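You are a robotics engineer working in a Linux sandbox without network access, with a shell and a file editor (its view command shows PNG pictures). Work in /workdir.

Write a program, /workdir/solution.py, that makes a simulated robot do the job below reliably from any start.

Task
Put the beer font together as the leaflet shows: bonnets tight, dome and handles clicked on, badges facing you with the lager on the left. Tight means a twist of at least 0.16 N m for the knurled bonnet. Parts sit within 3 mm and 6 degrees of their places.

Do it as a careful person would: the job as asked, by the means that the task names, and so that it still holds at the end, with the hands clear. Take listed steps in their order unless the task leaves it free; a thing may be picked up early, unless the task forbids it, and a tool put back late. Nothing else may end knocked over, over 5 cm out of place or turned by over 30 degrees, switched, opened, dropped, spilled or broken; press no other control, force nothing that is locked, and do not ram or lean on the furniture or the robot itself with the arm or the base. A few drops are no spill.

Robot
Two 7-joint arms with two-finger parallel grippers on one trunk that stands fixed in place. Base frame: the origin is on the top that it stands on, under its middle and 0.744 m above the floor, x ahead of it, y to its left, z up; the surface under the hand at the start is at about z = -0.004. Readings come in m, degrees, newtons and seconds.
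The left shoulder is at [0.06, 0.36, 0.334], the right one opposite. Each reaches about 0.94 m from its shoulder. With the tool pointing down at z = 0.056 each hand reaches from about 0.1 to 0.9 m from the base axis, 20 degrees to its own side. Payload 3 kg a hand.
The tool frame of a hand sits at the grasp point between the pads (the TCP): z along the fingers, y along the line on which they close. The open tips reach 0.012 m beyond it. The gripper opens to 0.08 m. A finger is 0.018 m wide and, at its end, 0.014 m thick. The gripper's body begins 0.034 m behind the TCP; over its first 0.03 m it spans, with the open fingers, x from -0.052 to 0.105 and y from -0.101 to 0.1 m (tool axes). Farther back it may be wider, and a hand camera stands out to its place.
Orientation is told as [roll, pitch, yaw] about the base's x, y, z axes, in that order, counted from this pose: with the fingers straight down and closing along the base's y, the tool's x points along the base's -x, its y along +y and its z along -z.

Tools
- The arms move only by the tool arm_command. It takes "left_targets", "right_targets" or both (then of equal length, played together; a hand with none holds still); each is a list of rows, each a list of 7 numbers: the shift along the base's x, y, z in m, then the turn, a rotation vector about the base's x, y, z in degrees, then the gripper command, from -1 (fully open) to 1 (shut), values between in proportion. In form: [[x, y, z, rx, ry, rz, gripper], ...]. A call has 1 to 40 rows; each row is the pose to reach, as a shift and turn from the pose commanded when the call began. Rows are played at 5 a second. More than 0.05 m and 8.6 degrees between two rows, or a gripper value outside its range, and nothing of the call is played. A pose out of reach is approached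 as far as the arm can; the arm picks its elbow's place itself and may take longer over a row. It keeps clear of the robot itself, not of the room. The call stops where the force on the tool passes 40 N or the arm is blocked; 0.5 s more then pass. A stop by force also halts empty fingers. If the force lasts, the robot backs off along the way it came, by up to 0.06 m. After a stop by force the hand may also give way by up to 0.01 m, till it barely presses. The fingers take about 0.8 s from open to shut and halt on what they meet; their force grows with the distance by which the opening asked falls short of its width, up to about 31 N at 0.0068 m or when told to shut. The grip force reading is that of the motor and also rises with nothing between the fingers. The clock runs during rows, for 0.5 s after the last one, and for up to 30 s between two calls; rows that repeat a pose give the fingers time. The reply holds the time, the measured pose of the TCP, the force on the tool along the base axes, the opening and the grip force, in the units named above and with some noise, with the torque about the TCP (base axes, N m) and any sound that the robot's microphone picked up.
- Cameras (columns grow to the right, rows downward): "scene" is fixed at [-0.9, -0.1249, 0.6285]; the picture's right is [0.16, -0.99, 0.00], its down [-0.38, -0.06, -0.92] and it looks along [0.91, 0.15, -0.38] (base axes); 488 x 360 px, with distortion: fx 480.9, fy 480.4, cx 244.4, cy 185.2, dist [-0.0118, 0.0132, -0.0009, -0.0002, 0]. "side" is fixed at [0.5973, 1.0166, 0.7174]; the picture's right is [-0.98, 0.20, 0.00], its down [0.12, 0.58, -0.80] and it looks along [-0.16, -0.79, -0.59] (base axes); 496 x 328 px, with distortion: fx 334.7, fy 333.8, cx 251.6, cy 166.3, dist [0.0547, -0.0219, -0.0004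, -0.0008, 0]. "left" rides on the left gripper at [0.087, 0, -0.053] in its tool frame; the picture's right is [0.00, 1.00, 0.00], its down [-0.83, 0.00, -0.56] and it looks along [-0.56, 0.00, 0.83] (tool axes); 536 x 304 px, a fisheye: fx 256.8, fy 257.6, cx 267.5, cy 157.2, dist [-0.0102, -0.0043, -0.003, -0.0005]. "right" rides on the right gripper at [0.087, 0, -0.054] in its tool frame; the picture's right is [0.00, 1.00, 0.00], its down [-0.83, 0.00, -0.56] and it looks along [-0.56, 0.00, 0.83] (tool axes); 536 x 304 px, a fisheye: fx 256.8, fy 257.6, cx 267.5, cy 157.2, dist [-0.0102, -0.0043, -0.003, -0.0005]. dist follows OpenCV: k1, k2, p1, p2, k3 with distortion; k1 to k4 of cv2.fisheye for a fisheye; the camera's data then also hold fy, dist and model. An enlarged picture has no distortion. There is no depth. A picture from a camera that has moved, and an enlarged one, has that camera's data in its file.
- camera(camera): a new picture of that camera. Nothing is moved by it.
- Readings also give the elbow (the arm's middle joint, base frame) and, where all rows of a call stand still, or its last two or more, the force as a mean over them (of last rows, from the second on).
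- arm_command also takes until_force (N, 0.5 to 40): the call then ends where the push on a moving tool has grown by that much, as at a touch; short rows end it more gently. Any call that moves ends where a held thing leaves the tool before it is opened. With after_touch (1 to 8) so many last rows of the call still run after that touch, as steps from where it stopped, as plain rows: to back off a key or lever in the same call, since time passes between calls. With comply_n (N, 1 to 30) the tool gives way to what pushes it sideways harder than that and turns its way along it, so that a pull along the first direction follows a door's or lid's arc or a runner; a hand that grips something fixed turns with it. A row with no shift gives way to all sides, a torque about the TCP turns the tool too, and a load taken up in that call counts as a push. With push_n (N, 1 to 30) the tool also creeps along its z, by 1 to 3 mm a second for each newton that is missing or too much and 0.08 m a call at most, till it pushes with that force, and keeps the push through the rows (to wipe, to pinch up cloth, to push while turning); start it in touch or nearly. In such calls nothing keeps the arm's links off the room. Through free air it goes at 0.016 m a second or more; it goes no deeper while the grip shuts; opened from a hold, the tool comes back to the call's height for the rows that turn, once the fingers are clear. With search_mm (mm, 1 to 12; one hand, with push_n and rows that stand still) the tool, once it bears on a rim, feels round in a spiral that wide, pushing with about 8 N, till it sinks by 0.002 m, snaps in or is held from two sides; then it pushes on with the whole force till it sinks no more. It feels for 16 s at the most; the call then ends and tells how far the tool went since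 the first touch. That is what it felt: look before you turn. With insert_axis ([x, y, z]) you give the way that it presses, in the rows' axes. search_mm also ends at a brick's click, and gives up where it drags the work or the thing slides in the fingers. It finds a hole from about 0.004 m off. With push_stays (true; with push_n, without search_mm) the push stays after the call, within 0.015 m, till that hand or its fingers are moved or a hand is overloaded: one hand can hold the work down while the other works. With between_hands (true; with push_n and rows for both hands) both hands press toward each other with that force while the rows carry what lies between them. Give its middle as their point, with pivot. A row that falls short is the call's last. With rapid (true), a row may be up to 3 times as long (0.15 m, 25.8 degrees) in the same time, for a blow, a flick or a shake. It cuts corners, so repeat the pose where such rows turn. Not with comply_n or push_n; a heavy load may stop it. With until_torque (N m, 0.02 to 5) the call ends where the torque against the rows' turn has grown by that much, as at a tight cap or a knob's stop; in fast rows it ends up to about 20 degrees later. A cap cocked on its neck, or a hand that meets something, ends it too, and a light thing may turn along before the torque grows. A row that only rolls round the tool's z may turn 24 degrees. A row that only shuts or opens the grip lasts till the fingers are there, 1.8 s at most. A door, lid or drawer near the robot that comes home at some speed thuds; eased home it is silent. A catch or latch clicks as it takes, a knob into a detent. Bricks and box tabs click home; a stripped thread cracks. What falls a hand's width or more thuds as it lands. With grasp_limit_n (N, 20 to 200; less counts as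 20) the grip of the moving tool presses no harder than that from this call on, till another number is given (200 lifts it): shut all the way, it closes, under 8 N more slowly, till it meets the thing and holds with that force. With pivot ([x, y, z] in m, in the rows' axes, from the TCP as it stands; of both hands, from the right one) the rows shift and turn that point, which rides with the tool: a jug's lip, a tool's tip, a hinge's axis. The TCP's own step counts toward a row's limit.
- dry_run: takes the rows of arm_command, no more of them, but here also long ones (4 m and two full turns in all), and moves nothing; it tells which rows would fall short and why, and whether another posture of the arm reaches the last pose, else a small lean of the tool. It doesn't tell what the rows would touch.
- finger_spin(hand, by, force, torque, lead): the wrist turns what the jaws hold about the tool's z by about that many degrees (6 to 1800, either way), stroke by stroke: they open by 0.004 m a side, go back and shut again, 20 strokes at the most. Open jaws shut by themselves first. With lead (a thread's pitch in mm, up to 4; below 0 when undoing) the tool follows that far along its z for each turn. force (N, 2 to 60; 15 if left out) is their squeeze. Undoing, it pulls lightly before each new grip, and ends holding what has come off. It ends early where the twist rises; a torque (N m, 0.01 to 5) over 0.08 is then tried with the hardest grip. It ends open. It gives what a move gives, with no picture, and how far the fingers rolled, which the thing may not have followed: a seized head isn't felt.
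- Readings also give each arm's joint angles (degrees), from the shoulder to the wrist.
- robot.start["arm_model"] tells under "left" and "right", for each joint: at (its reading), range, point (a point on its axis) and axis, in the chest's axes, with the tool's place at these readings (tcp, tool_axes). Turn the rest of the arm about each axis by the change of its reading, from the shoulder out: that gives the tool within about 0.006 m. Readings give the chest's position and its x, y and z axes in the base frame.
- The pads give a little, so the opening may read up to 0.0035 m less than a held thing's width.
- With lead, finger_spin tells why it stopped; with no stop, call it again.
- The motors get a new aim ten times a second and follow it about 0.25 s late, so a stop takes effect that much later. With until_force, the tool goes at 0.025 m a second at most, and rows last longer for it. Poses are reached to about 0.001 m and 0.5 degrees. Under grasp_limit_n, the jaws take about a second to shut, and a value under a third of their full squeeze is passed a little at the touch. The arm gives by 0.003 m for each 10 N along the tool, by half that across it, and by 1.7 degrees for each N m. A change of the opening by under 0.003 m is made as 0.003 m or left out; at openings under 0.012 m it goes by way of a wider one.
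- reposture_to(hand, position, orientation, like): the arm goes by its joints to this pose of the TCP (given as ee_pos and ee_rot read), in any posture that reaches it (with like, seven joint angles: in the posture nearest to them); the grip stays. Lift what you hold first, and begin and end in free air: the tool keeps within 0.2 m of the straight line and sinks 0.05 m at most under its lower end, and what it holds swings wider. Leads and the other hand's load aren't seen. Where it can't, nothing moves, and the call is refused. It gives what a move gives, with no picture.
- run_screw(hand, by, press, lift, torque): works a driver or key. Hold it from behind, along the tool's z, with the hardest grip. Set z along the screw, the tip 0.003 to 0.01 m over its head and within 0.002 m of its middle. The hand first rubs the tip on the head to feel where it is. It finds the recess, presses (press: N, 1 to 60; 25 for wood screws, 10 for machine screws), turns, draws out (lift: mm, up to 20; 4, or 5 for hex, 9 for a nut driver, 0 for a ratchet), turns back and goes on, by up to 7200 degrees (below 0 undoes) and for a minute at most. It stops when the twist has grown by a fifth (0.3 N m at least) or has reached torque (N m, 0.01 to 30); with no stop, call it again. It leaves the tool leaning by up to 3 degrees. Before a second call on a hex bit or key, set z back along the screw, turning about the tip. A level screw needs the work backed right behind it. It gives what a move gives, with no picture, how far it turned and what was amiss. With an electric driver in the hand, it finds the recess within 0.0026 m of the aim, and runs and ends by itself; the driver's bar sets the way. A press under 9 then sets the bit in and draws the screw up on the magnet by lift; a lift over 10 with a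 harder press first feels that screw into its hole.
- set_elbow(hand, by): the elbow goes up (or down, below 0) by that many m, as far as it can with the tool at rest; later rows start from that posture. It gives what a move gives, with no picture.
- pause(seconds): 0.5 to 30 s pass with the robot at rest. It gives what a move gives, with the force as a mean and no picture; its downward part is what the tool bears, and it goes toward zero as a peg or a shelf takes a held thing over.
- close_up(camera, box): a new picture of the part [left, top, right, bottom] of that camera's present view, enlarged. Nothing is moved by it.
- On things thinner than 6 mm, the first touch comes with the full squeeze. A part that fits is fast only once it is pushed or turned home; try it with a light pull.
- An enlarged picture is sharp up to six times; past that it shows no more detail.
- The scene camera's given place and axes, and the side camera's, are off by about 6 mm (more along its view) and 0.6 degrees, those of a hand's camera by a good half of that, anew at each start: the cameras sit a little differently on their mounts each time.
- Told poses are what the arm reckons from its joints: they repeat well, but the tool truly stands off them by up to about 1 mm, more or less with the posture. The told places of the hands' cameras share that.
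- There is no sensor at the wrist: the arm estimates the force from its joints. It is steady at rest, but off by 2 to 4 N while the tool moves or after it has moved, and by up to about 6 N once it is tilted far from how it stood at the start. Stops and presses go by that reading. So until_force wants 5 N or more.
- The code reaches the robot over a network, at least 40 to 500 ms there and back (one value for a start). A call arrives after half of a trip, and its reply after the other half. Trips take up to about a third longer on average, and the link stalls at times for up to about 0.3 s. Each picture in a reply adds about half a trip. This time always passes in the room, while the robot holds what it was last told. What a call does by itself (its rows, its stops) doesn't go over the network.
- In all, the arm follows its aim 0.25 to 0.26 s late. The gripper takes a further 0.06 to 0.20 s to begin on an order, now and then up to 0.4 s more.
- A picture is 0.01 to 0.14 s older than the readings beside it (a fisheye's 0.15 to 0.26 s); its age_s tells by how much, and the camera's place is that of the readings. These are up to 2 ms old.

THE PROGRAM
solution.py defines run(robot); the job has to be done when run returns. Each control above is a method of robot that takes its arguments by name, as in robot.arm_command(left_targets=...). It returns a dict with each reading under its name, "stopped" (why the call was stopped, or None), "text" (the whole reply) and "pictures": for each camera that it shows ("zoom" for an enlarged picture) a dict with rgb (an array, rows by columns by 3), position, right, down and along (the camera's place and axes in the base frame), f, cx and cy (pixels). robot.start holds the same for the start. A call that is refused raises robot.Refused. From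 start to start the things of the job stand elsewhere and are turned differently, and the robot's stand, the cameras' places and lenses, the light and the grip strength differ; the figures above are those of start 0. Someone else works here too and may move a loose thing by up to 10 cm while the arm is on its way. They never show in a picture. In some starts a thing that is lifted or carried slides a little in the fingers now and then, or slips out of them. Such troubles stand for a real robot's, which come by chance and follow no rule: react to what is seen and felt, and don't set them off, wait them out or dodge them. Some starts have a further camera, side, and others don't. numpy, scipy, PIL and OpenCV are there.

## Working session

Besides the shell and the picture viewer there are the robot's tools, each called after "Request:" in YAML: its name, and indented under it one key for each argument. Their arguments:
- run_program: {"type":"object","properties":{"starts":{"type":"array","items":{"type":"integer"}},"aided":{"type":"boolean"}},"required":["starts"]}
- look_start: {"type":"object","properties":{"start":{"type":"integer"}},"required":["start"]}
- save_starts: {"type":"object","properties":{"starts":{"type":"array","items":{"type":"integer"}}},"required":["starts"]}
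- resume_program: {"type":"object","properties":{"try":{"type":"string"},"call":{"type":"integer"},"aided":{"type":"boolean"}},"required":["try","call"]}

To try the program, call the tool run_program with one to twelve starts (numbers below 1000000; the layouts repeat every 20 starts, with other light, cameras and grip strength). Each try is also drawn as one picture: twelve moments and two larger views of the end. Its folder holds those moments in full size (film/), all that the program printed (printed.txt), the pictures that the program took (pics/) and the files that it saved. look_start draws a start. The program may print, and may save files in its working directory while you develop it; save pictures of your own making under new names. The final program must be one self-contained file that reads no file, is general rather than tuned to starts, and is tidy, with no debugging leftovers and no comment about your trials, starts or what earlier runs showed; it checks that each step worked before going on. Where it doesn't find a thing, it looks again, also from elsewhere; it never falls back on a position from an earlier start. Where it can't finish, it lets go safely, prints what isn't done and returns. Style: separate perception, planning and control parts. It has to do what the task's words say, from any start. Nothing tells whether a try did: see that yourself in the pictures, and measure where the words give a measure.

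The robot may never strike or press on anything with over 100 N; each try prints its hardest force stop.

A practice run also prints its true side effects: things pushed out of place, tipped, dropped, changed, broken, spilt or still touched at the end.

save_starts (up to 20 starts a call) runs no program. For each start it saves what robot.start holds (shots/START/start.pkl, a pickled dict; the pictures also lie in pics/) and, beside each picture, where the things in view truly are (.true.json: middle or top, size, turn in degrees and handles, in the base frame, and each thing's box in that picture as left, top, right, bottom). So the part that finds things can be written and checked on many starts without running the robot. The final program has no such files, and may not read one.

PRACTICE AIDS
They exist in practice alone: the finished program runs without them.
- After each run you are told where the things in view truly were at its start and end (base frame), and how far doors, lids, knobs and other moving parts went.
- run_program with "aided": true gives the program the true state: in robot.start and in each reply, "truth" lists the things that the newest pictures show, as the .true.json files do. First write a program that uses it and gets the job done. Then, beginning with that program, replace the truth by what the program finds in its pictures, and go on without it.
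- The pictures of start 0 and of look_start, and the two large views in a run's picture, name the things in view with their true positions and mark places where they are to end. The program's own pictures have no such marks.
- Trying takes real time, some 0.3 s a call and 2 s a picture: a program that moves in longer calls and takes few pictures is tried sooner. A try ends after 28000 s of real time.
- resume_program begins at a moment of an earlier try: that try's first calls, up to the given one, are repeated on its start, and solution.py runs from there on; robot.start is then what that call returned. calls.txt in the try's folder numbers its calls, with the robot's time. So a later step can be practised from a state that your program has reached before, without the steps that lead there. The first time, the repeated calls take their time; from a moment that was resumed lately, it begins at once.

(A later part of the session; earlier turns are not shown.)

```bash
cd /workdir; cat src/p_job.py src/i_plan.py
```

```text
def leaflet_steps():
    steps = [Step("drip tray", "tray", (TRAY_X, 0, 6.4), 11, 9),
             Step("drip grid", "grid", (TRAY_X, 0, 23), 31, 27.5)]
    for side, sign in SIDES.items():
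        steps += [Step(f"{side} {kind}", kind, (TAP_X, sign * TAP_Y, height), mouth, snag)
                  for kind, height, mouth, snag in (("seal", TAP_TOP - 3, TAP_TOP, TAP_TOP),
                                                    ("piston", 195, 219, 204),
                                                    ("bonnet", 202.8, 245, 216))]
    steps.append(Step("dome", "dome", (0, 0, 227.3), COLUMN_TOP, 232.3))
    steps += [Step(kind, kind, (0, SIDES[side] * TAP_Y, 211), SLOT_TOP, 215)
              for kind, side in (("lager badge", "left"), ("cider badge", "right"))]
    steps += [Step(f"{side} handle", "handle", (TAP_X, sign * TAP_Y, 228), 245, 238)
              for side, sign in SIDES.items()]
    return steps


class Job:
    """Works through the leaflet."""

    ATTEMPTS, DOUBTS = 14, 4

    def __init__(self, robot):
        self.rig = Rig(robot)
        self.scout = Scout(self.rig)
        self.steps, self.done = leaflet_steps(), []
        self.fitter = None

    def prepare(self):
        self.scout.take_stock([step.kind for step in self.steps])
        self.fitter = Fitter(self.rig)

    def seat_of(self, part):
        scene = self.rig.scene
        steps = [step for step in self.steps if step.kind == part.kind]
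        return min(steps, key=lambda step: step in scene.fitted).place(scene.font)

    def parts_for(self, step):
        """The loose parts that would do for a step. Whatever is missing is looked for first."""
        scene = self.rig.scene
        while scene.mislaid:
            part = scene.mislaid.pop()
            self.scout.find(part.kind, part.ball()[0])
        if all(part.kind != step.kind for part in scene.loose):
            self.scout.find(step.kind)
        parts = [part for part in scene.loose if part.kind == step.kind]
        if not parts:
            raise Impasse(f"no {step.kind} is to be found")
        return parts

    def plans_for(self, step, parts):
        """Plans to clear the seat, to move the step's part, and to make room around that part."""
        scene, planner = self.rig.scene, self.rig.planner
        for other in scene.beside(parts[0].at(step.place(scene.font).pose), 0.006):
            yield planner.to_shift(other, self.seat_of(other))[1]
        yield planner.choose(parts, step)
        for other in scene.beside(parts[0], 0.06):
            yield planner.to_shift(other, self.seat_of(other))[1]

    def attempt(self, step):
        """Moves one part, or mends the step's own. Says whether the step is done by that."""
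        scene, fitter = self.rig.scene, self.fitter
        if step in scene.fitted:
            return fitter.mend(step)
        parts = self.parts_for(step)
        plan = next(filter(None, self.plans_for(step, parts)), None)
        if plan is None:
            scene.loose.remove(parts[0])
            scene.disprove(parts[0])
            raise Setback(f"the {step.kind} is out of reach where it seems to be")
        seat = self.seat_of(plan.part)
        try:
            fitter.take(plan)
            if plan.stopover is None:
                return fitter.install(plan.arm, step)
            fitter.set_down(plan.arm, plan.stopover, seat)
            return False
        finally:
            fitter.put_back(plan.arm, seat)

    def do(self, step):
        """Works at a step. Says whether it is done; if not, its part is at least on the seat."""
        doubts = 0
        for _ in range(self.ATTEMPTS):
            try:
                if self.attempt(step):
                    return True
            except Setback as setback:
                print(f"{step.title}: {setback}")
            doubts += step in self.rig.scene.fitted
            if doubts == self.DOUBTS:
                return False
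        raise Impasse(f"the {step.title} has failed too often")

    def run(self):
        try:
            self.prepare()
            for step in self.steps:
                if self.do(step):
                    self.done.append(step)
                    print(f"{step.title}: done")
        except (Impasse, Setback) as reason:
            print(f"Stopped: {reason}.")
        for arm in self.rig.arms:
            with contextlib.suppress(Setback):
                self.rig.park(arm)
        undone = [step.title for step in self.steps if step not in self.done]
        print("Not done: " + ", ".join(undone) if undone else "The font is put together.")


def run(robot):
    Job(robot).run()
class Place(NamedTuple):
    """A pose for a part, the height from which it is lowered, and the side that it comes from."""
    pose: np.ndarray
    height: float = 0.03
    away: np.ndarray = 0.04 * UP


class Step(NamedTuple):
    """One step of the leaflet: a part and its seat in the font's drawing.

    Above the height of mouth the part is in free air; below that of snag it has found its way in.
    """
    title: str
    kind: str
    seat: tuple
    mouth: float
    snag: float

    def place(self, font):
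        depth = (self.mouth - self.seat[2]) * font.scale * MM
        if self.kind in ("tray", "grid"):
            return Place(font.frame(*self.seat), depth + 0.02, font.pose[:3, :3] @ (-0.04, 0, 0.03))
        return Place(font.frame(*self.seat), depth + 0.03)

    def has_entered(self, font, part):
        """Whether a part has found its way into the seat."""
        foot = font.drawn(part.origin)
        return (length(foot[:2] - self.seat[:2]) < 4 and foot[2] < self.snag + 1
                and angle_between(part.axis, UP) < 20)

    def is_home(self, font, part):
        """Whether a part sits as it should. A seal need only be in, for the piston seats it."""
        if self.kind == "seal":
            return self.has_entered(font, part)
        seated = part.at(font.frame(*self.seat))
        proud = 0.0035 if self.kind in ("tray", "grid") else 0.0022
        return (length((part.ball()[0] - seated.ball()[0])[:2]) < 0.003
                and (part.corners() - seated.corners())[:, 2].max() < proud
                and angle_between(part.axis, UP) < 4)


class Hold(NamedTuple):
    """The tool's pose on a part, the part's width there, and how much this is to be avoided.

    With a skew, the tool comes askew by that much, and its pads turn the part as they close.
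    """
    grip: np.ndarray
    width: float
    cost: float = 0.0
    skew: np.ndarray = np.eye(4)


class Approach(NamedTuple):
    """Tool poses that lead to a grasp or a place, the posture for the first, and the opening."""
    poses: np.ndarray = None
    posture: np.ndarray = None
    opening: float = 0.0
    cost: float = math.inf


class Plan(NamedTuple):
    """How to take a part. With a stopover, it is to be set down there, not on its seat."""
    part: Thing
    arm: "Arm"
    hold: Hold
    approach: Approach
    stopover: Place = None


FINGER_TIP, WIDEST = 12.0, 0.08
MAKESHIFT = 5.0  # holds that cost this much will do to move a part, but not to fit it


def from_above(floor, tilt, yaw=0, x=0.0, y=0.0, depth=7.0):
    """A grip on an upright part, with the finger tips reaching down to floor (mm)."""
    angle = math.radians(tilt)
    height = floor + (FINGER_TIP - depth) * math.cos(angle) + PAD_HALF * abs(math.sin(angle))
    return (shift(x * MM, y * MM, height * MM) @ turn("z", yaw) @ turn("y", tilt) @ DOWNWARD
            @ shift(0, 0, -depth * MM))


def from_aside(height, bite, tilt):
    """A grip on a lying part, with the finger tips reaching bite (mm) past its axis."""
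    angle = math.radians(tilt)
    back = max(PAD_HALF * (abs(math.sin(angle)) + abs(math.cos(angle))) - bite, 0)
    return (shift(math.copysign(back, tilt) * MM, 0, height * MM) @ turn("y", tilt) @ DOWNWARD
            @ shift(0, 0, -PAD_MIDDLE * MM))


def either_way(*values):
    return sorted({sign * value for value in values for sign in (1, -1)})


def slant(tilt):
    """How much a tilt is to be avoided. One below zero also flattens the camera's view."""
    return tilt if tilt > 0 else -2 * tilt


def tray_holds(size):
    for tilt, way in lattice((0, 15, -15, 30, 45), (90, -90)):
        yield Hold(from_above(8.5 * size, tilt, way, 43.7 * size), 2.7, slant(tilt) / 30)
        yield Hold(from_above(6 * size, tilt, way + 90, 0, 85.4 * size), 9.3,
                   1.2 + slant(tilt) / 40)


def grid_holds():
    for tilt, yaw in lattice((0, 10, -10, 18, -18, 28, 40, 50), range(0, 180, 15)):
        yield Hold(from_above(5.5, tilt, yaw), 16, slant(tilt) / 25)


def badge_holds(size):
    tilts = (0, 15, -15, 30, -30, 45, 60)
    for tilt, yaw, along in lattice(tilts, (90, -90), either_way(0, 13)):
        yield Hold(from_above(58 * size - 20, tilt, yaw, 0, along), 8,
                   slant(tilt) / 50 + abs(along) / 20)
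    for tilt, yaw in lattice(tilts, (0, 180)):
        yield Hold(from_above(58 * size - 13, tilt, yaw), 52, 1 + slant(tilt) / 50)


def rod_holds(size, top, reach, middle, bite, width):
    """Holds on a piston or a handle, which may stand or lie."""
    for tilt in (0, 15, -15, 30, -30, 45):
        yield Hold(from_above(top * size - reach, tilt), width, slant(tilt) / 25)
    for tilt, along in lattice(either_way(45, 60, 75, 90, 105), either_way(0, 0.15)):
        yield Hold(from_aside((middle + along * top) * size, bite * size, tilt), width,
                   2 + abs(abs(tilt) - 75) / 100 + 4 * abs(along))
    for tilt, skew, along in lattice(either_way(50, 70, 90, 110, 130), either_way(0, 20, 40),
                                     (0.3, 0.5, 0.75)):
        height, angle = along * top * size, math.radians(abs(skew))
        yield Hold(from_aside(height, 4.5, tilt),
                   (width + 3 + 2 * PAD_HALF * math.sin(angle)) / math.cos(angle),
                   MAKESHIFT + abs(abs(tilt) - 90) / 60 + 2 * angle + abs(along - 0.5),
                   shift(0, 0, height * MM) @ turn("x", skew) @ shift(0, 0, -height * MM))
    for floor, yaw, aside in lattice((-4, -1, 1), (0, 180), either_way(0, 3, 6)):
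        endwise = shift(0, 0, top * size * MM / 2) @ turn("x", 90) @ from_above(floor, 0, yaw, aside)
        yield Hold(endwise, top, MAKESHIFT + 2.5 + floor / 4 + abs(aside) / 10)


def ring_holds(size, floor, width):
    """Holds on a seal, a bonnet or the dome."""
    for tilt in (0, 10, -10, 20, -20, 30):
        yield Hold(from_above(floor * size, tilt), width, (abs(tilt) + slant(tilt)) / 16)
    for tilt in (-30, 40, 50, 60):
        yield Hold(from_above(floor * size - 2, tilt, depth=PAD_MIDDLE), width,
                   MAKESHIFT + abs(tilt) / 50)


def holds(part):
    """The ways to hold a part, but for those that its symmetry adds. The best come first."""
    size = part.scale
    drawn = {"tray": tray_holds(size), "grid": grid_holds(),
             "lager badge": badge_holds(size), "cider badge": badge_holds(size),
             "piston": rod_holds(size, 50, 15, 38, 4.8, 12),
             "handle": rod_holds(size, 72, 24, 44, 8, 24),
             "seal": ring_holds(size, 3.5, 15.4), "bonnet": ring_holds(size, 5, 34),
             "dome": ring_holds(size, 9.5, 52)}[part.kind]
    return sorted((hold._replace(width=hold.width * size * MM) for hold in drawn),
                  key=lambda hold: hold.cost)


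def present_hold(arm):
    return Hold(inverse(arm.load.pose), arm.width + 0.0015)


def on_level(part):
    """A part as it would rest on a bare top, over the origin."""
    return resting(part.kind, KINDS[part.kind].rests[int(is_lying(part))], part.scale)[0]


def tool_poses(part, hold):
    """The tool's poses for a hold, one for each turn that leaves the part as it is."""
    if is_round(part):
        step = 5 if is_lying(part) else 10
    else:
        step = 360 if part.kind.endswith("badge") else 180
    turns = np.array([turn("z", yaw) for yaw in range(0, 360, step)])
    return part.pose @ turns @ hold.skew @ hold.grip


def clears_table(part, hold):
    """Whether a hold leaves the hand above a bare top on which the part rests."""
    hand = np.vstack([finger_points(hold.width, 0.1), body_points(0.3)])
    return carried(tool_poses(part, hold), hand)[..., 2].min(1).max() > 0.001


def off_the_feet(part):
    """A small shift that takes a part away from the foot of an arm, if it lies against one."""
    away = ((part.surface(0.005)[:, None] - FEET * MM) * [1, 1, 0]).reshape(-1, 3)
    nearest = away[length(away).argmin()]
    return unit(nearest) * np.clip(0.105 - length(nearest), 0, 0.012)


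def way_to_grasp(grasp, part, aside, short):
    """Two poses to look from, the grasp, and two that lead out."""
    far, near, rise, back = (0.046, 0.03, 0.006, 0.03) if short else (0.086, 0.036, 0.035, 0.04)
    lifted = shift(aside + max(rise, 0.02 * part.kind.endswith("badge")) * UP) @ grasp
    return np.array([grasp @ shift(0, 0, -far), grasp @ shift(0, 0, -near), grasp, lifted,
                     lifted @ shift(0, 0, -back)])


def way_to_place(seated, place, short):
    """Two poses to look from, the one at the place, and two that lead out."""
    above, clear = shift(0, 0, place.height) @ seated, seated @ shift(0, 0, -0.035)
    away = shift(place.away * (0.2 if short else 1))
    aside = shift(0, 0.03 * (seated[2, 2] > -0.6), 0)  # a level hand's load hides the place
    return np.array([away @ above @ aside, above, seated, clear, away @ clear])


class Planner:
    """Chooses arms, holds and ways that keep clear of the scene."""

    SPARE_OPENINGS = ((0.014, 0), (0.008, 0.5), (0.004, 1.5))

    def __init__(self, scene, arms):
        self.scene, self.arms = scene, arms
        self.failures = []
        self.berth = Thing("berth", berth_shape(), np.eye(4))

    def obstacles(self, without=None):
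        return [*self.scene.things(without), self.berth]

    def space(self, arm, opening=None, load=None, without=None):
        others = [other.obstacle() for other in self.arms if other is not arm]
        return Space(arm.kinematics, self.obstacles(without) + others, self.scene.table,
                     opening or arm.width, load)

    def shun(self, arm, approach):
        """Makes approaches like one that has failed less welcome."""
        self.failures.append((arm, approach.poses[2]))

    def misgivings(self, arm, tools):
        return sum(2.5 * (length(tools[:, :3, 3] - pose[:3, 3]) < 0.03)
                   * np.exp(-((tools - pose)[:, :3, :3] ** 2).sum((1, 2)) / 0.3)
                   for failed, pose in self.failures if failed is arm)

    def approaches(self, arm, part, grips, way, thorough, without):
        """For each hold on a part, the easiest approach that follows the way."""
        best = [Approach()] * len(grips)
        if not grips:
            return best
        tools = np.array([tool_poses(part, hold) for hold in grips])
        widths = np.array([hold.width for hold in grips])
        space = self.space(arm, without=without)
        owners, turns = np.nonzero((tools[..., 2, 2] < 0.3) & (np.abs(tools[..., 2, 1]) < 0.55))
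        tools = tools[owners, turns]
        free = space.gap(carried(tools, body_points(0.03))) > 0.003
        tools, owners = tools[free], owners[free]
        for short, dislike in ((False, 0), (True, 1.2)):
            rows = np.flatnonzero([best[owner].cost > dislike + 1.5 for owner in owners])
            ways = np.reshape([way(tool, short=short) for tool in tools[rows]], (-1, 5, 4, 4))
            openings, costs = self.ease_of_hand(arm, space, ways, widths[owners[rows]], part)
            rows, ways, openings, costs = (values[np.isfinite(costs)]
                                           for values in (rows, ways, openings, costs))
            postures, strain = space.reach(ways, thorough)
            for owner, *approach in zip(owners[rows], ways, postures, openings,
                                        costs + strain + dislike):
                best[owner] = min(best[owner], Approach(*approach), key=lambda one: one.cost)
        return best

    def ease_of_hand(self, arm, space, ways, widths, part):
        """For each way: the best opening, and a cost for little room and for a blocked view."""
        openings, costs = np.zeros(len(ways)), np.full(len(ways), np.inf)
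        for width, (spare, dislike) in itertools.product(set(widths), self.SPARE_OPENINGS):
            rows = np.flatnonzero((widths == width) & (costs > dislike) & (width + spare <= WIDEST))
            found = dislike + space.tightness(ways[rows][:, (2, 1, 3)],
                                              finger_points(width + spare, 0.005), 0.0008, 0.002,
                                              table=False)
            openings[rows[found < costs[rows]]] = width + spare
            costs[rows] = np.minimum(costs[rows], found)
        rows = np.isfinite(costs)
        eyes = (ways[rows, 1] @ arm.camera.mount)[:, :3, 3]
        sight = np.linspace(eyes, part.ball()[0], 24, axis=1)[:, :-5]
        costs[rows] += (space.tightness(ways[rows], body_points(0.014), 0.003, 0.01)
                        + 1.5 * (space.gap(sight, table=False) < 0.002)
                        + self.misgivings(arm, ways[rows, 2]))
        return openings, costs

    def to_grasp(self, arm, part, grips, thorough=False, pose=None):
        there = part if pose is None else part.at(pose)
        way = functools.partial(way_to_grasp, part=there, aside=off_the_feet(there))
        return self.approaches(arm, there, grips, way, thorough, part)

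    def to_place(self, arm, part, grips, place, thorough=False):
        return self.approaches(arm, part.at(place.pose), grips,
                               functools.partial(way_to_place, place=place), thorough, part)

    def to_fit(self, parts, place, thorough):
        """The cost and plan of the easiest way to take one of the parts straight to a place."""
        lowest, plan = math.inf, None
        every = [hold for hold in holds(parts[0]) if hold.cost < MAKESHIFT]
        for first, last in ((0, 1), (1, 6), (6, 36), (36, None)):
            for arm, part in itertools.product(self.arms, parts):
                grips = [hold for hold in every[first:last] if hold.cost + 0.3 < lowest]
                pairs = [(hold, grasp) for hold, grasp
                         in zip(grips, self.to_grasp(arm, part, grips, thorough))
                         if hold.cost + grasp.cost < lowest]
                seats = self.to_place(arm, part, [hold for hold, _ in pairs], place, thorough)
                for (hold, grasp), seat in zip(pairs, seats):
                    cost = hold.cost + grasp.cost + seat.cost + 0.4 * arm.parked
                    if cost < lowest:
                        lowest, plan = cost, Plan(part, arm, hold, grasp)
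        return lowest, plan

    def to_regrasp(self, part):
        """The easiest plan to take hold of a part where it sits, from above if that can be."""
        every, plan = [hold for hold in holds(part) if hold.cost < MAKESHIFT], None
        for grips, thorough in ((every[:12], False), (every, True)):
            plans = [Plan(part, arm, hold, approach) for arm in self.arms
                     for hold, approach in zip(grips, self.to_grasp(arm, part, grips, thorough))]
            plan = min(plans, key=lambda plan: (3 * plan.hold.cost + plan.approach.cost
                                                + 0.4 * plan.arm.parked))
            if plan.approach.cost < math.inf:
                break
        return plan

    def free_spots(self, part, seat):
        """Poses in which the part might rest on the open table, the roomiest and nearest first."""
        scene, level, found, chosen = self.scene, on_level(part), [], []
        obstacles = [*self.obstacles(part), part.at(seat.pose)]
        spots = scene.within(lattice(np.arange(0.1, 0.66, 0.03), span(0.54, 0.03), [scene.table]))
        for yaw in range(0, 360 if is_lying(level) else 1 if is_round(level) else 180, 30):
            turned = level.at(turn("z", yaw) @ level.pose)
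            points = (spots[:, None] + turned.surface(0.03)).reshape(-1, 3)
            room = np.min([other.distance(points).reshape(len(spots), -1).min(1)
                           for other in obstacles], 0)
            costs = 0.02 / np.clip(room, 0.001, 0.08) + length(spots - part.origin)
            found += [(costs[index], shift(spots[index]) @ turned.pose)
                      for index in np.flatnonzero(room > 0.018)]
        for _, pose in sorted(found, key=lambda pair: pair[0]):
            if all(length(difference(pose, other) * np.repeat([1, 0.1], 3)) > 0.08
                   for other in chosen):
                chosen.append(pose)
                yield pose

    def best_holds(self, part, grips, find):
        """For each arm, its few best holds, each with its cost and approach."""
        return {arm: sorted(((hold.cost + approach.cost, hold, approach) for hold, approach
                             in zip(grips, find(arm, part, grips, thorough=True))
                             if approach.cost < math.inf), key=lambda entry: entry[0])[:3]
                for arm in self.arms}

    def to_shift(self, part, seat):
        """The cost and plan of the easiest way to set a part down where it can be taken well."""
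        grips = [hold for hold in holds(part) if clears_table(on_level(part), hold)]
        takes = self.best_holds(part, grips, self.to_grasp)
        if not any(takes.values()):
            return math.inf, None
        seats = self.best_holds(part, [hold for hold in grips if hold.cost < MAKESHIFT],
                                functools.partial(self.to_place, place=seat))
        lowest, plan, usable = math.inf, None, 0
        for pose in itertools.islice(self.free_spots(part, seat), 60):
            onward = math.inf
            for arm, entries in seats.items():
                grasps = self.to_grasp(arm, part, [hold for _, hold, _ in entries], pose=pose)
                onward = min([onward, *(e[0] + grasp.cost for e, grasp in zip(entries, grasps))])
            for arm, entries in takes.items():
                entries = [entry for entry in entries if entry[0] + onward < lowest]
                downs = self.to_place(arm, part, [Hold(*e[1][:2]) for e in entries], Place(pose))
                for (cost, hold, grasp), down in zip(entries, downs):
                    if cost + down.cost + onward < lowest - 0.2:
                        lowest = cost + down.cost + onward
                        plan = Plan(part, arm, hold, grasp, Place(pose))
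            usable += plan is not None
            if usable > 10:
                break
        return lowest + 1.5, plan

    def choose(self, parts, step):
        """The plan for the next move toward a step, or None."""
        seat = step.place(self.scene.font)
        cost, plan = self.to_fit(parts, seat, False)
        if cost > 4:
            cost, plan = self.to_fit(parts, seat, True)
        for part in parts:
            if cost > 5.5:
                cost, plan = min((cost, plan), self.to_shift(part, seat), key=lambda pair: pair[0])
        return plan

    def adjusted(self, plan, seen):
        """A plan's approach, moved to where its part is now seen; None if that won't do."""
        approach, tools = plan.approach, tool_poses(seen, plan.hold)
        steps = np.array([difference(approach.poses[2], tool) for tool in tools])
        changes = length(steps * np.repeat([1, 0.03], 3))
        ways = tools[:, None] @ inverse(approach.poses[2]) @ approach.poses
        near = np.flatnonzero(changes < 0.02)
        space = self.space(plan.arm, without=seen)
        openings, costs = self.ease_of_hand(plan.arm, space, ways[near],
                                            np.full(len(near), plan.hold.width), seen)
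        costs += 100 * changes[near] + space.follow(ways[near][:, 1:],
                                                    np.tile(plan.arm.posture, (len(near), 1)))[1]
        if np.isfinite(costs).any():
            return approach._replace(poses=ways[near[costs.argmin()]],
                                     opening=openings[costs.argmin()])
        return approach._replace(poses=ways[changes.argmin()]) if changes.min() < 0.003 else None

    def to_set_down(self, arm, wanted, seat):
        """The place and approach for an arm's load: the wanted place, or else any that is free."""
        part = arm.load.at(wanted.pose)
        others = map(Place, itertools.islice(self.free_spots(part, seat), 60))
        for place in itertools.chain([wanted], others):
            approach = self.to_place(arm, part, [present_hold(arm)], place, place is wanted)[0]
            if approach.cost < math.inf:
                break
        return place, approach

    def to_view(self, arm, target, distance, direction=UP):
        """A posture from which the arm's camera sees a point from about that direction."""
        slants = [(0, 0), *lattice((15, 30, 45), range(0, 360, 45))]
        poses, dislikes = [], []
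        for (slant, bearing), yaw, pitch in itertools.product(slants, range(0, 360, 30), (0, 25)):
            outward = (turn("z", bearing) @ turn("y", slant))[:3, 2]
            pose = turn("z", yaw) @ turn("y", pitch) @ DOWNWARD
            camera = pose @ arm.camera.mount
            off_axis = angle_between(-outward, camera[:3, :3] @ (0, -0.15, 1))
            if off_axis < 14:
                poses.append(shift(target + distance * outward - camera[:3, 3]) @ pose)
                dislikes.append(angle_between(outward, direction) / 20 + off_axis / 40)
        space, poses = self.space(arm), np.array(poses)
        free = space.tool_gap(poses) > 0.02
        postures, costs = space.reach(poses[free, None])
        costs += np.array(dislikes)[free]
        return postures[costs.argmin()] if np.isfinite(costs).any() else None

    def to_survey(self, arm):
        """Postures from which the arm's camera overlooks its half of the table."""
        sign, poses = SIDES[arm.side], []
        for x, y, yaw in ((0.38, 0.48, 10), (0.5, 0.22, -15), (0.36, 0.04, -50), (0.17, 0.12, -65)):
            pose = turn("z", yaw * sign) @ turn("y", 25) @ DOWNWARD
            poses.append(shift((x, y * sign, 0.53) - (pose @ arm.camera.mount)[:3, 3]) @ pose)
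        postures, costs = self.space(arm).reach(np.array(poses)[:, None])
        return postures[np.isfinite(costs)]


class UnknownScene:
    """Stands in for the scene until it has been seen: nothing on the table is this tall."""

    table = 0.29

    @staticmethod
    def things(without=None):
        return [Thing("stand", stand_shape(), np.eye(4))]
```

```bash
cd /workdir; cat src/c_parts.py; cat src/f_find.py
```

```text
# The font stands on the origin of its drawing. Its taps point along -x, and +y is on the left.
SIDES = {"left": 1, "right": -1}
PLATE_TOP, RACK_TOP, COLUMN_TOP, SLOT_TOP, TAP_TOP = 6.2, 9.5, 234.0, 222.0, 211.7
TRAY_X, TAP_X, TAP_Y = -105.0, -75.0, 62.0


def walls(x, y, thickness, height, pose=None):
    """Four walls whose outer faces lie so far from their middle."""
    return [Block(xs, ys, (1, height), pose=pose, outlined=False) for side in (1, -1)
            for xs, ys in (((side * (x - thickness), side * x), (-y, y)),
                           ((-x, x), (side * (y - thickness), side * y)))]


def tap_shape(pose=None):
    return Lathe([(5.5, 138), (8.4, 180), (14, 180), (14, 201.4), (12, 201.4), (12, TAP_TOP)],
                 [(12, TAP_TOP), (9.9, TAP_TOP), (14, 201.4)], pose)


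def font_shape():
    solids = [Block((-165, 45), (-110, 110), (0.3, 4.5)),
              Block((-162, 42), (-107, 107), (4.5, PLATE_TOP), outlined=False),
              *walls(49, 94, 3, 11, shift(TRAY_X, 0, 0)),
              Lathe([(36, 5), (36, 10), (25, 18), (25, COLUMN_TOP)],
                    [(25, COLUMN_TOP), (21.9, COLUMN_TOP)]),
              Lathe([(17, -100), (19, -98), (19, 98), (17, 100)],
                    pose=shift(0, 0, 190) @ turn("x", 90))]
    for side in SIDES.values():
        solids += [Block((-7.6, 7.6), (side * 32.4, side * 91.6), (205, SLOT_TOP)),
                   tap_shape(shift(TAP_X, side * TAP_Y, 0)),
                   Lathe([(8, TAP_X), (8, 0)], pose=shift(0, side * TAP_Y, 190) @ turn("y", 90))]
        solids += [Lathe([(3.5, 5), (3.5, 6.4)], [(3.5, 6.4)], shift(x, side * 95, 0), False)
                   for x in (-35, 30)]
    return solids


def rack_shape():
    solids = [Block((-60, 60), (-115, 115), (0, RACK_TOP), rim=True)]
    solids += [Block((-42, -28), (y - 29, y + 29), (RACK_TOP, 22), outlined=False)
               for y in (-50, 50)]
    solids += [Lathe([(r, RACK_TOP), (r, 17)], [(r, 17), (r - 3.7, 17)], shift(35, y, 0))
               for r, y in ((15.8, 85), (15.8, 30), (13.2, -30), (13.2, -85))]
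    return solids


def leaflet_shape():
    return [Block((0, 185), (-202, 202), (0, 1)),
            Block((0, 2), (-202, 202), (0, 290), pose=turn("y", 27)),
            Block((132, 185), (-190, 190), (1, 250), outlined=False)]


def tray_shape():
    corners = np.array([(45.3, 90.5), (-45.3, 90.5), (-45.3, -90.5), (45.3, -90.5)])
    rims = [[(*a, z), (*b, z)] for a, b in zip(corners, np.roll(corners, 1, 0)) for z in (0, 22.7)]
    ledges = [[(-42, y, 16), (42, y, 16)] for y in (-81.1, 81.1)]
    return [Block((-45, 45), (-90, 90), (0, 2), outlined=False), *walls(45, 90, 2.7, 22.5),
            Lines(rims + ledges)]


def seal_shape(width=15.4):
    """A seal, which fingers can squeeze to a smaller width along y."""
    return [Lathe([(7.7, 0), (7.7, 9)], [(7.7, 9), (3.8, 9)], np.diag([1, width / 15.4, 1, 1]))]


class Kind:
    """What is known of a kind of thing.

    Its colour is a range each of redness, yellowness and brightness, and shows at the probes.
    It is sought in steps of grain. Each rest is a way to lie on a level top, with the turn about
    the vertical after which it looks the same; the usual rests come first. With hollow, the middle
    of its top shows dark.
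    """

    def __init__(self, solids, colour, probes, grain, rests, usual=1, hollow=False):
        self.solids, self.colour, self.probes = solids, colour, np.array(probes, float)
        self.grain, self.rests, self.usual, self.hollow = grain * MM, rests, usual, hollow


def upright(period=0):
    return np.eye(4), period


def lying(radius, middle, tilt=90):
    return shift(0, 0, radius) @ turn("y", tilt) @ shift(0, 0, -middle), 180


def upturned(height, period=0):
    return shift(0, 0, height) @ turn("y", 180), period


BLACK = ((-0.25, 0.3), (-0.3, 0.3), (0, 0.55))
HOLE = ((-0.5, 1.0), (-0.5, 1.0), (0, 0.42))
PAPER = ((-0.1, 0.1), (-0.1, 0.1), (0.6, 9))
WHITE = ((-0.15, 0.19), (-0.15, 0.21), (0.68, 9))
STEEL = ((-0.2, 0.17), (-0.2, 0.3), (0.4, 9))
RED = ((0.68, 9), (-0.6, 0.6), (0.4, 9))
SHADED_RED = ((0.68, 9), (-0.6, 0.4), (0.15, 9))
COPPER = ((0.38, 1.1), (0.05, 1.7), (0.4, 9))
YELLOW = ((0.1, 0.7), (0.55, 9), (0.7, 9))
GREEN = ((-9, -0.03), (0.2, 9), (0.25, 9))
BADGE = [Block((-4, 4), (-25.9, 25.9), (0, 57.8), rim=True)]

# Things are sought in this order, so that the plainer ones keep their places from the others.
KINDS = {
    "plate": Kind([Block((-105, 105), (-110, 110), (0.3, 4.5))], BLACK,
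                  lattice((0, -80, 80), (0, -80, 80), [5]), 8, [upright(90)]),
    "grid": Kind([Block((-41, 41), (-86, 86), (0, 3.5)), Lathe([(8, 3.5), (8, 19.6)], [(8, 19.6)])],
                 BLACK, lattice((0, -30, 30), (0, -75, 75), [3]), 6, [upright(180)]),
    "tray": Kind(tray_shape(), STEEL, lattice((0, -25, 25), (0, -65, 65), [8]), 6, [upright(180)]),
    "dome": Kind([Lathe([(20.5, 0), (20.5, 8.3), (26, 8.3), (26, 19.2), (20, 23), (11, 26.5),
                         (0, 28)], [(26, 19.2)])], COPPER,
                 lattice((0, -12, 12), (0, -12, 12), [20]), 3, [upright(), lying(26, 14), upturned(28)]),
    "lager badge": Kind(BADGE, YELLOW, lattice([0], (0, -20, 20), (50, 25)), 3,
                        [upright(180), lying(4, 29)]),
    "cider badge": Kind(BADGE, GREEN, lattice([0], (0, -20, 20), (50, 25)), 3,
                        [upright(180), lying(4, 29)]),
    "seal": Kind(seal_shape(), RED, lattice((4, -4), (4, -4), [9]), 1.6,
                 [upright(), lying(7.7, 4.5)]),
    "bonnet": Kind([Lathe([(17, 0), (17, 14.7)], [(17, 14.7), (6.8, 14.7)])], STEEL,
                   lattice((-8.5, 8.5), (-8.5, 8.5), [13]), 2.2,
                   [upright(), lying(17, 7.4), upturned(14.7)], hollow=True),
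    "piston": Kind([Lathe([(8, 0), (8, 15), (6, 15), (6, 48), (5.3, 50)], [(5.3, 50), (8, 15)])],
                   WHITE, lattice([0], [0], (25, 5, 14, 36, 46)), 2.6,
                   [upright(), lying(7.4, 25, 93.5), upturned(50)], 2),
    "handle": Kind([Lathe([(10.45, 0), (10.45, 18), (12.7, 65.4), (7.8, 71.8)], [(7.8, 71.8)])],
                   BLACK, lattice([0], [0], (36, 6, 20, 52, 65)), 2.8,
                   [upright(), lying(12.4, 36, 87), upturned(72)], 2),
}

# The hand is drawn in the tool frame.
HAND_BODY = [Block((-23, 23), (-101, 101), (-65, -34)), Block((-32, 32), (-101, 101), (-105, -65)),
             Block((-24, 24), (-90, 90), (-145, -105)), Block((-52, -23), (-18, 18), (-92, -50)),
             Block((32, 72), (-8, 8), (-112, -75)), Block((72, 112), (-16, 16), (-98, -64)),
             Block((72, 105), (-16, 16), (-64, -48))]
PAD_MIDDLE, PAD_HALF, PAD_GIVE = 3.2, 8.8, 2.4


def finger_shape(opening):
    half = opening / MM / 2
    return [Block((-x, x), (side * (half + inner), side * (half + outer)), zs)
            for side in (1, -1)
            for x, inner, outer, zs in ((PAD_HALF, 0, 14, (-5.6, 12)), (10, 6, 20, (-16, -5.6)),
                                        (10.5, 11, 27, (-34, -16)))]


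def pad_edges(opening):
    """The edges of the finger pads that the hand's own camera sees."""
    ends = np.array([[(8.8, 9.1, -5), (8.8, 9.1, 8.5)], [(8.8, 0, -5.4), (8.8, 9, -5.4)],
                     [(8.8, 0, 9.9), (8.8, 8, 9.9)], [(-8, 8.1, -5.4), (8, 8.1, -5.4)],
                     [(-8.8, 0, -5.4), (-8.8, 7, -5.4)]]) + [0, opening / MM / 2, 0]
    return [Lines(ends), Lines(ends * [1, -1, 1])]


FEET = np.array([(60, 360, 0), (60, -360, 0)])


def stand_shape():
    """The fixed parts of the robot, in the base frame: its mast and the feet of its arms."""
    solids = [Lathe([(58, -12), (58, 60), (45, 60), (45, 95)], pose=shift(-15, 0, 0)),
              Block((-140, 62), (-32, 32), (88, 120)),
              Lathe([(27, 0), (27, 900)], pose=shift(-24, 0, 100) @ turn("y", -11))]
    for foot in map(shift, FEET):
        solids += [Block((-150, 97), (-93, 93), (-12, 1), pose=foot),
                   Block((-155, -20), (-92, 92), (0, 75), pose=foot),
                   Lathe([(82, 0), (74, 50), (60, 140), (58, 215)], pose=foot)]
    return solids


def berth_shape():
    """The room around the feet of the arms that the robot keeps its hands out of."""
    return [Lathe([(97, -12), (97, 170), (80, 190), (80, 215)], pose=shift(foot)) for foot in FEET]


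def tint_share(views, points, colour):
    """For each point, the share of the views in which it has the colour."""
    middle = points.mean(0)
    radius = length(points - middle).max() + 0.01
    hits, seen = sum((view.tinted(points, colour) for view in views if view.shows(middle, radius)),
                     np.zeros((2, len(points))))
    return hits / (seen + np.clip(0.02 * len(views), 0.02, 0.4))


def merit(thing, views, tolerance, others):
    """From 0 to 1, how well edges and colour together bear a thing out."""
    kind = KINDS[thing.kind]
    tint = tint_share(views, thing.point(kind.probes), kind.colour).mean()
    return grade(thing, views, tolerance, others) * min(1, 0.3 + tint)


def resting(name, rest, scale):
    """A thing in one of its rests over the origin, in all the turns worth telling apart."""
    kind, (pose, period) = KINDS[name], rest
    pose = pose.copy()
    pose[:3, 3] *= scale * MM
    thing = Thing(name, kind.solids, pose, scale)
    count = math.ceil(math.radians(period) * thing.ball()[1] / (2.4 * kind.grain))
    return [thing.at(turn("z", yaw) @ pose) for yaw in np.linspace(0, period, count or 1, False)]


def sweep(name, rests, scale, views, spots, count):
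    """So many of the likeliest guesses for a thing that rests on one of the spots."""
    kind, scores, guesses = KINDS[name], [], []
    for rest in rests:
        turns = resting(name, rest, scale)
        probes = np.array([guess.point(kind.probes) for guess in turns])
        height = probes[:, 0].mean(0)
        likely = spots[tint_share(views, spots + height, kind.colour) > 0.34]
        if kind.hollow and rest is kind.rests[0] and len(likely):
            likely = likely[tint_share(views, likely + height * UP, HOLE) > 0.34]
        cells = np.floor(likely[:, :2] / (0.12 if height[2] > 0.018 else 0.4)) @ [1, 100]
        for cell in np.unique(cells):
            here = likely[cells == cell]
            middle = here.mean(0)
            table = np.array([match(guess.at(shift(middle) @ guess.pose), views, here - middle,
                                    kind.grain, samples=32) for guess in turns])
            top = np.argsort(-table.max(0))[:1500]
            here, best, best_turn = here[top], table.max(0)[top], table.argmax(0)[top]
            points = here[:, None] + probes[best_turn]
            tint = tint_share(views, points.reshape(-1, 3), kind.colour).reshape(len(top), -1)
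            best *= 0.2 + tint.mean(1)
            for _ in range(count):
                index = best.argmax()
                guess = turns[best_turn[index]]
                scores.append(best[index])
                guesses.append(guess.at(shift(here[index]) @ guess.pose))
                best[length(here - here[index]) < 5 * kind.grain] = -1
    return [guesses[index] for index in np.argsort(scores)[::-1][:count] if scores[index] > 0]


def is_round(thing):
    return isinstance(thing.solids[0], Lathe)


def is_lying(thing):
    return abs(thing.axis[2]) < 0.6


def spun(thing, axis, degrees):
    """The thing turned about an axis through its middle."""
    middle = thing.ball()[0]
    return thing.at(shift(middle) @ turn(axis, degrees) @ shift(-middle) @ thing.pose)


def framing(thing, margin):
    """Balls that between them hold a thing and a margin, each small enough for one picture."""
    middle, radius = thing.ball()
    if radius < 0.06:
        return [(middle, radius + margin)]
    return [(middle + along * radius * thing.pose[:3, 1], 0.55 * radius + margin)
            for along in (-0.55, 0.55)]


def home_in(thing, views, reach, finest, others, height=0.0):
    """Searches about a resting thing's place, from coarse to fine, then fits it to the views."""
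    axes = [UP, thing.pose[:3, 1]] if is_lying(thing) else [UP] * (not is_round(thing))
    tolerance = reach / 6
    offsets = lattice(span(reach, tolerance), span(reach, tolerance), span(height, 0.003))
    while True:
        angle = math.degrees(2 * tolerance / thing.ball()[1])
        guesses = [thing] + [spun(thing, axis, sign * angle) for axis in axes for sign in (1, -1)]
        thing = best_match(guesses, views, offsets, tolerance, others)
        if tolerance < finest * MM:
            break
        tolerance *= 0.6
        near = span(4 * tolerance, 0.8 * tolerance)
        offsets = lattice(near, near, span(min(height, tolerance), tolerance))
    tilt = 10 if is_lying(thing) else 1
    return fit(thing, views, freedom((5, 5, 2), (tilt, tilt, 10)),
               np.array([2.2, 1.6, 1, 1]) * finest, others)


def settle(guess, views, reach, finest, others, height=0.0):
    """Homes in on a guess, a lying one both ways round. Returns its merit and the fit."""
    fits = [home_in(spun(guess, UP, way), views, reach, finest, others, height)
            for way in ((0, 180) if is_lying(guess) else (0,))]
    return max(((merit(thing, views, 0.7 * finest * MM, others), thing) for thing in fits),
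               key=lambda pair: pair[0])


def find_from_near(part, views, others):
    """A resting part as close views show it, with its grade. The later views must agree alone."""
    tolerance, found = 0.0003 + 0.003 * part.ball()[1], []
    for rise in span(0.005, 0.0025):
        guess = part.at(shift(rise * UP) @ part.pose)
        seen = settle(guess, views, 4 * KINDS[part.kind].grain, 0.4, others)[1]
        found.append((min(grade(seen, some, tolerance, others)
                          for some in (views, views[len(views) // 2:])), seen))
    return max(found, key=lambda pair: pair[0])


def find_in_hand(held, views):
    """A held part as the hand's own camera shows it, with its grade.

    It may have slid or swung between the pads, and the grid may have turned about its knob.
    """
    tool = views[0].tool
    if held.kind == "seal":
        held = Thing("seal", seal_shape((views[0].opening / MM + PAD_GIVE) / held.scale),
                     held.pose, held.scale)
    steady = fit(held, views, freedom((0.4, 1, 0.7), (2, 0.3, 2), 1.5, tool), (2, 1.2, 0.7, 0.4))
    offsets = np.outer(np.arange(-8, 17) * MM, tool[:3, 2])
    slid, tolerance = held, max(0.7, 20 * held.ball()[1])
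    for pivot in [held.pose @ turn("x", 90)] * (held.kind == "grid") + [tool]:
        guesses = [slid.at(pivot @ turn("y", angle) @ inverse(pivot) @ slid.pose)
                   for angle in span(24, 3)]
        slid = best_match(guesses, views, offsets, tolerance * MM, toll=5)
    slid = fit(slid, views, freedom((0.6, 1, 1), 2, 1.5, tool),
               (2 * tolerance, 1.2 * tolerance, 0.7, 0.4))
    grades = [grade(thing, views, 0.0004) for thing in (steady, slid)]
    return (grades[1], slid) if grades[1] > grades[0] + 0.08 else (grades[0], steady)


def find_seated(part, views, others):
    """A part as it sits at or over its seat, with its grade."""
    offsets = lattice(span(0.004, 0.001), span(0.004, 0.001), np.arange(-2, 26) * MM)
    fits = [fit(guess, views, freedom(2, 4), (2, 1.2, 0.7, 0.4), others)
            for guess in (part, best_match([part], views, offsets, 0.0008, others))]
    grades = [grade(thing, views, 0.0004, others) for thing in fits]
    return (grades[1], fits[1]) if grades[1] > grades[0] + 0.08 else (grades[0], fits[0])


def shows_seal(views, font, seat):
    """Whether the red of a seal shows in the mouth of a tap."""
    mouth = font.point(lattice(seat[0] + span(6, 1.5), seat[1] + span(6, 1.5), [TAP_TOP]))
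    return tint_share(views, mouth, SHADED_RED).mean() > 0.04


def find_font(views):
    """A first guess at the font, from its dark plate and then from its whole outline."""
    spots = lattice(np.arange(0, 0.75, 0.008), span(0.5, 0.008), [-0.005])
    guesses = [Thing("font", font_shape(), plate.pose @ turn("z", yaw + more)
                     @ shift(0.06 * scale, 0, 0), scale)
               for plate in sweep("plate", KINDS["plate"].rests, 1.0, views, spots, 2)
               for yaw, more, scale in lattice(range(0, 360, 90), (-2, 2), (0.96, 1.04))]
    near = span(0.016, 0.004)
    return best_match(guesses, views, lattice(near, near, span(0.008, 0.008)), 0.005)


def find_rack(font, views):
    guess = Thing("rack", rack_shape(), font.pose, font.scale)
    offsets = lattice(span(0.1, 0.004), span(0.1, 0.004) - 0.27, [0]) @ font.pose[:3, :3].T
    return fit(best_match([guess], views, offsets, 0.003), views, freedom((5, 5, 0), (0, 0, 5)),
               (4, 3, 1.5))


def find_leaflet(font, views):
    """The leaflet, which faces much as the font does, or None."""
    spots = font.origin + lattice(span(0.35, 0.008), span(0.6, 0.008), [0])

    def paper(axes, drawn):
        points = spots[:, None] + np.array(drawn) * MM @ axes.T
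        return tint_share(views, points.reshape(-1, 3), PAPER).reshape(len(spots), -1).mean(1)

    face, front = (lattice(xs, span(150, 75), [0]) for xs in ((10, 50, 100), [-30]))
    spots = spots[np.argsort(paper(font.pose[:3, :3], front) - paper(font.pose[:3, :3], face))[:400]]
    best, leaflet = 0.25, None
    for yaw, scale in lattice(span(9, 3), (0.95, 1.0, 1.05, 1.1)):
        guess = Thing("leaflet", leaflet_shape(), font.pose @ turn("z", yaw), scale)
        axes = guess.pose[:3, :3] * scale
        ends = paper(axes, lattice((4, 10), (-192, 192), [0])) - paper(axes, [(0, -218, 0), (0, 218, 0)])
        scores = match(guess, views, spots - font.origin, 0.006) + 0.3 * ends
        if scores.max() > best:
            best, leaflet = scores.max(), guess.at(shift(spots[scores.argmax()] - font.origin) @ guess.pose)
    return leaflet and fit(leaflet, views, freedom((10, 10, 0), (0, 0, 3), 3), (8, 6, 4, 3))


class Scene:
    """Where everything is believed to be."""

    def __init__(self, font, views):
        self.font = font
        self.stand = Thing("stand", stand_shape(), np.eye(4))
        self.beyond = Thing("beyond", [Block((330, 900), (-900, 900), (0, 270))], font.pose)
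        self.loose, self.fitted, self.leaflets = [], {}, []
        self.mislaid, self.disproved = [], []
        self.mask(views)
        self.rack = find_rack(font, views)
        self.leaflets = list(filter(None, [find_leaflet(font, views)]))
        self.ground = [corner for thing in (font, self.rack, *self.leaflets)
                       for corner in thing.corners()] + [(0.1, 0.4, 0), (0.1, -0.4, 0)]

    @property
    def table(self):
        return self.font.origin[2]

    def things(self, without=None):
        everything = [self.font, self.rack, self.stand, self.beyond, *self.leaflets,
                      *self.fitted.values(), *self.loose]
        return [thing for thing in everything if thing is not without]

    def disprove(self, part):
        """Notes that a part is to be sought anew, and that its place has misled once."""
        self.disproved.append(part)
        self.mislaid.append(part)

    def font_near(self, seat, views):
        """The font, placed by what close views show of it and its fittings around a seat."""
        fittings = [placed(solid, shift(step.seat)) for step, part in self.fitted.items()
                    if step.kind in ("piston", "bonnet") and step.seat != seat
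                    for solid in part.solids]
        solids = [solid for solid in self.font.solids + fittings
                  if solid.distance(apply(solid.into, [seat]))[0] < 120]
        others = [part for step, part in self.fitted.items()
                  if step.kind not in ("seal", "piston", "bonnet") or step.seat == seat]
        seen = fit(Thing("font", solids, self.font.pose, self.font.scale), views,
                   freedom(1.5, 0.05), (2.5, 1.5, 0.8, 0.5), others)
        return self.font.at(seen.pose)

    def near(self, thing, views, without=None):
        """The things that may hide some of this one in the views."""
        middle, radius = thing.ball()
        eyes = np.unique([view.eye.round(2) for view in views], axis=0)
        sight = np.linspace(middle, eyes, 30).reshape(-1, 3)
        return [other for other in self.things(without or thing)
                if other.distance(sight).min() < radius]

    def mask(self, views):
        """Leaves the tall fixed things out of views of the table."""
        tall = [Thing(thing.kind, [solid for solid in thing.solids
                                   if apply(solid.pose, solid.corners())[:, 2].max() > 20],
                      thing.pose, thing.scale) for thing in (self.font, self.stand)]
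        aloft = [part for part in self.fitted.values() if part.origin[2] > self.table + 0.1]
        for view in views:
            view.clear[:] = 1
            view.cover([*tall, *aloft, *self.leaflets, *view.hand])

    def within(self, spots):
        """Those spots that lie amid things seen to stand on the table, and so on the table."""
        hull = cv2.convexHull(np.array(self.ground)[:, :2].astype(np.float32))
        return spots[[cv2.pointPolygonTest(hull, tuple(spot[:2]), True) > 0.02 for spot in spots]]

    def beside(self, part, distance):
        """The loose parts of other kinds that come so near to this one, the nearest first."""
        gaps = {other: part.distance(other.surface(0.005)).min() for other in self.loose
                if other.kind != part.kind}
        return sorted((other for other in gaps if gaps[other] < distance), key=gaps.get)

    def spots(self, grain, around=None, radius=0.0):
        """Places on which a loose thing may rest, all over the table or around a point."""
        step = 1.25 * grain
        if around is None:
            spots = lattice(np.arange(-0.28, 0.8, step), span(0.7, step), [self.table])
        else:
            spots = lattice(around[0] + span(radius, step), around[1] + span(radius, step),
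                            [self.table])
        spots = spots[self.beyond.distance(spots) > 0.001]
        tops = {"font": PLATE_TOP, "rack": RACK_TOP, "tray": 2, "grid": 3.5}
        for base in self.things():
            if base.kind in tops:
                on = base.solids[0].distance(base.drawn(spots) * [1, 1, 0]) < 1
                spots[on, 2] = base.point(0, 0, tops[base.kind])[2]
        return spots

    def facing(self, badge):
        return badge if badge.pose[:3, 0] @ self.font.pose[:3, 0] > 0 else spun(badge, badge.axis, 180)

    def seek(self, name, views, count, spots, any_rest=False, without=None):
        """Up to so many things of a kind that the views show, with their merits, the best first."""
        kind, found = KINDS[name], []
        rests = kind.rests if any_rest else kind.rests[:kind.usual]
        taken = [thing for thing in self.things(without) if thing not in (self.font, self.rack)]
        for thing in taken:
            if thing.kind in (name, "grid") and thing in self.loose:
                spots = spots[thing.distance(spots) > 0.004]
        fits = [settle(guess, views, 3 * kind.grain, 1.3, self.near(guess, views, without), 0.003)
                for guess in sweep(name, rests, self.font.scale, views, spots, 3 + 3 * count)]
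        fits = [(score * 0.75 ** sum(length(ghost.ball()[0] - thing.ball()[0]) < 0.015
                                     for ghost in self.disproved), thing) for score, thing in fits]
        for score, thing in sorted(fits, key=lambda pair: -pair[0]):
            core = thing.point(kind.probes)
            if all((other.distance(core) < 0.002).mean() < 0.3
                   and length(other.ball()[0] - thing.ball()[0]) > 0.01 for other in taken):
                found.append((score, self.facing(thing) if name.endswith("badge") else thing))
                taken.append(thing)
        return found[:count]
```

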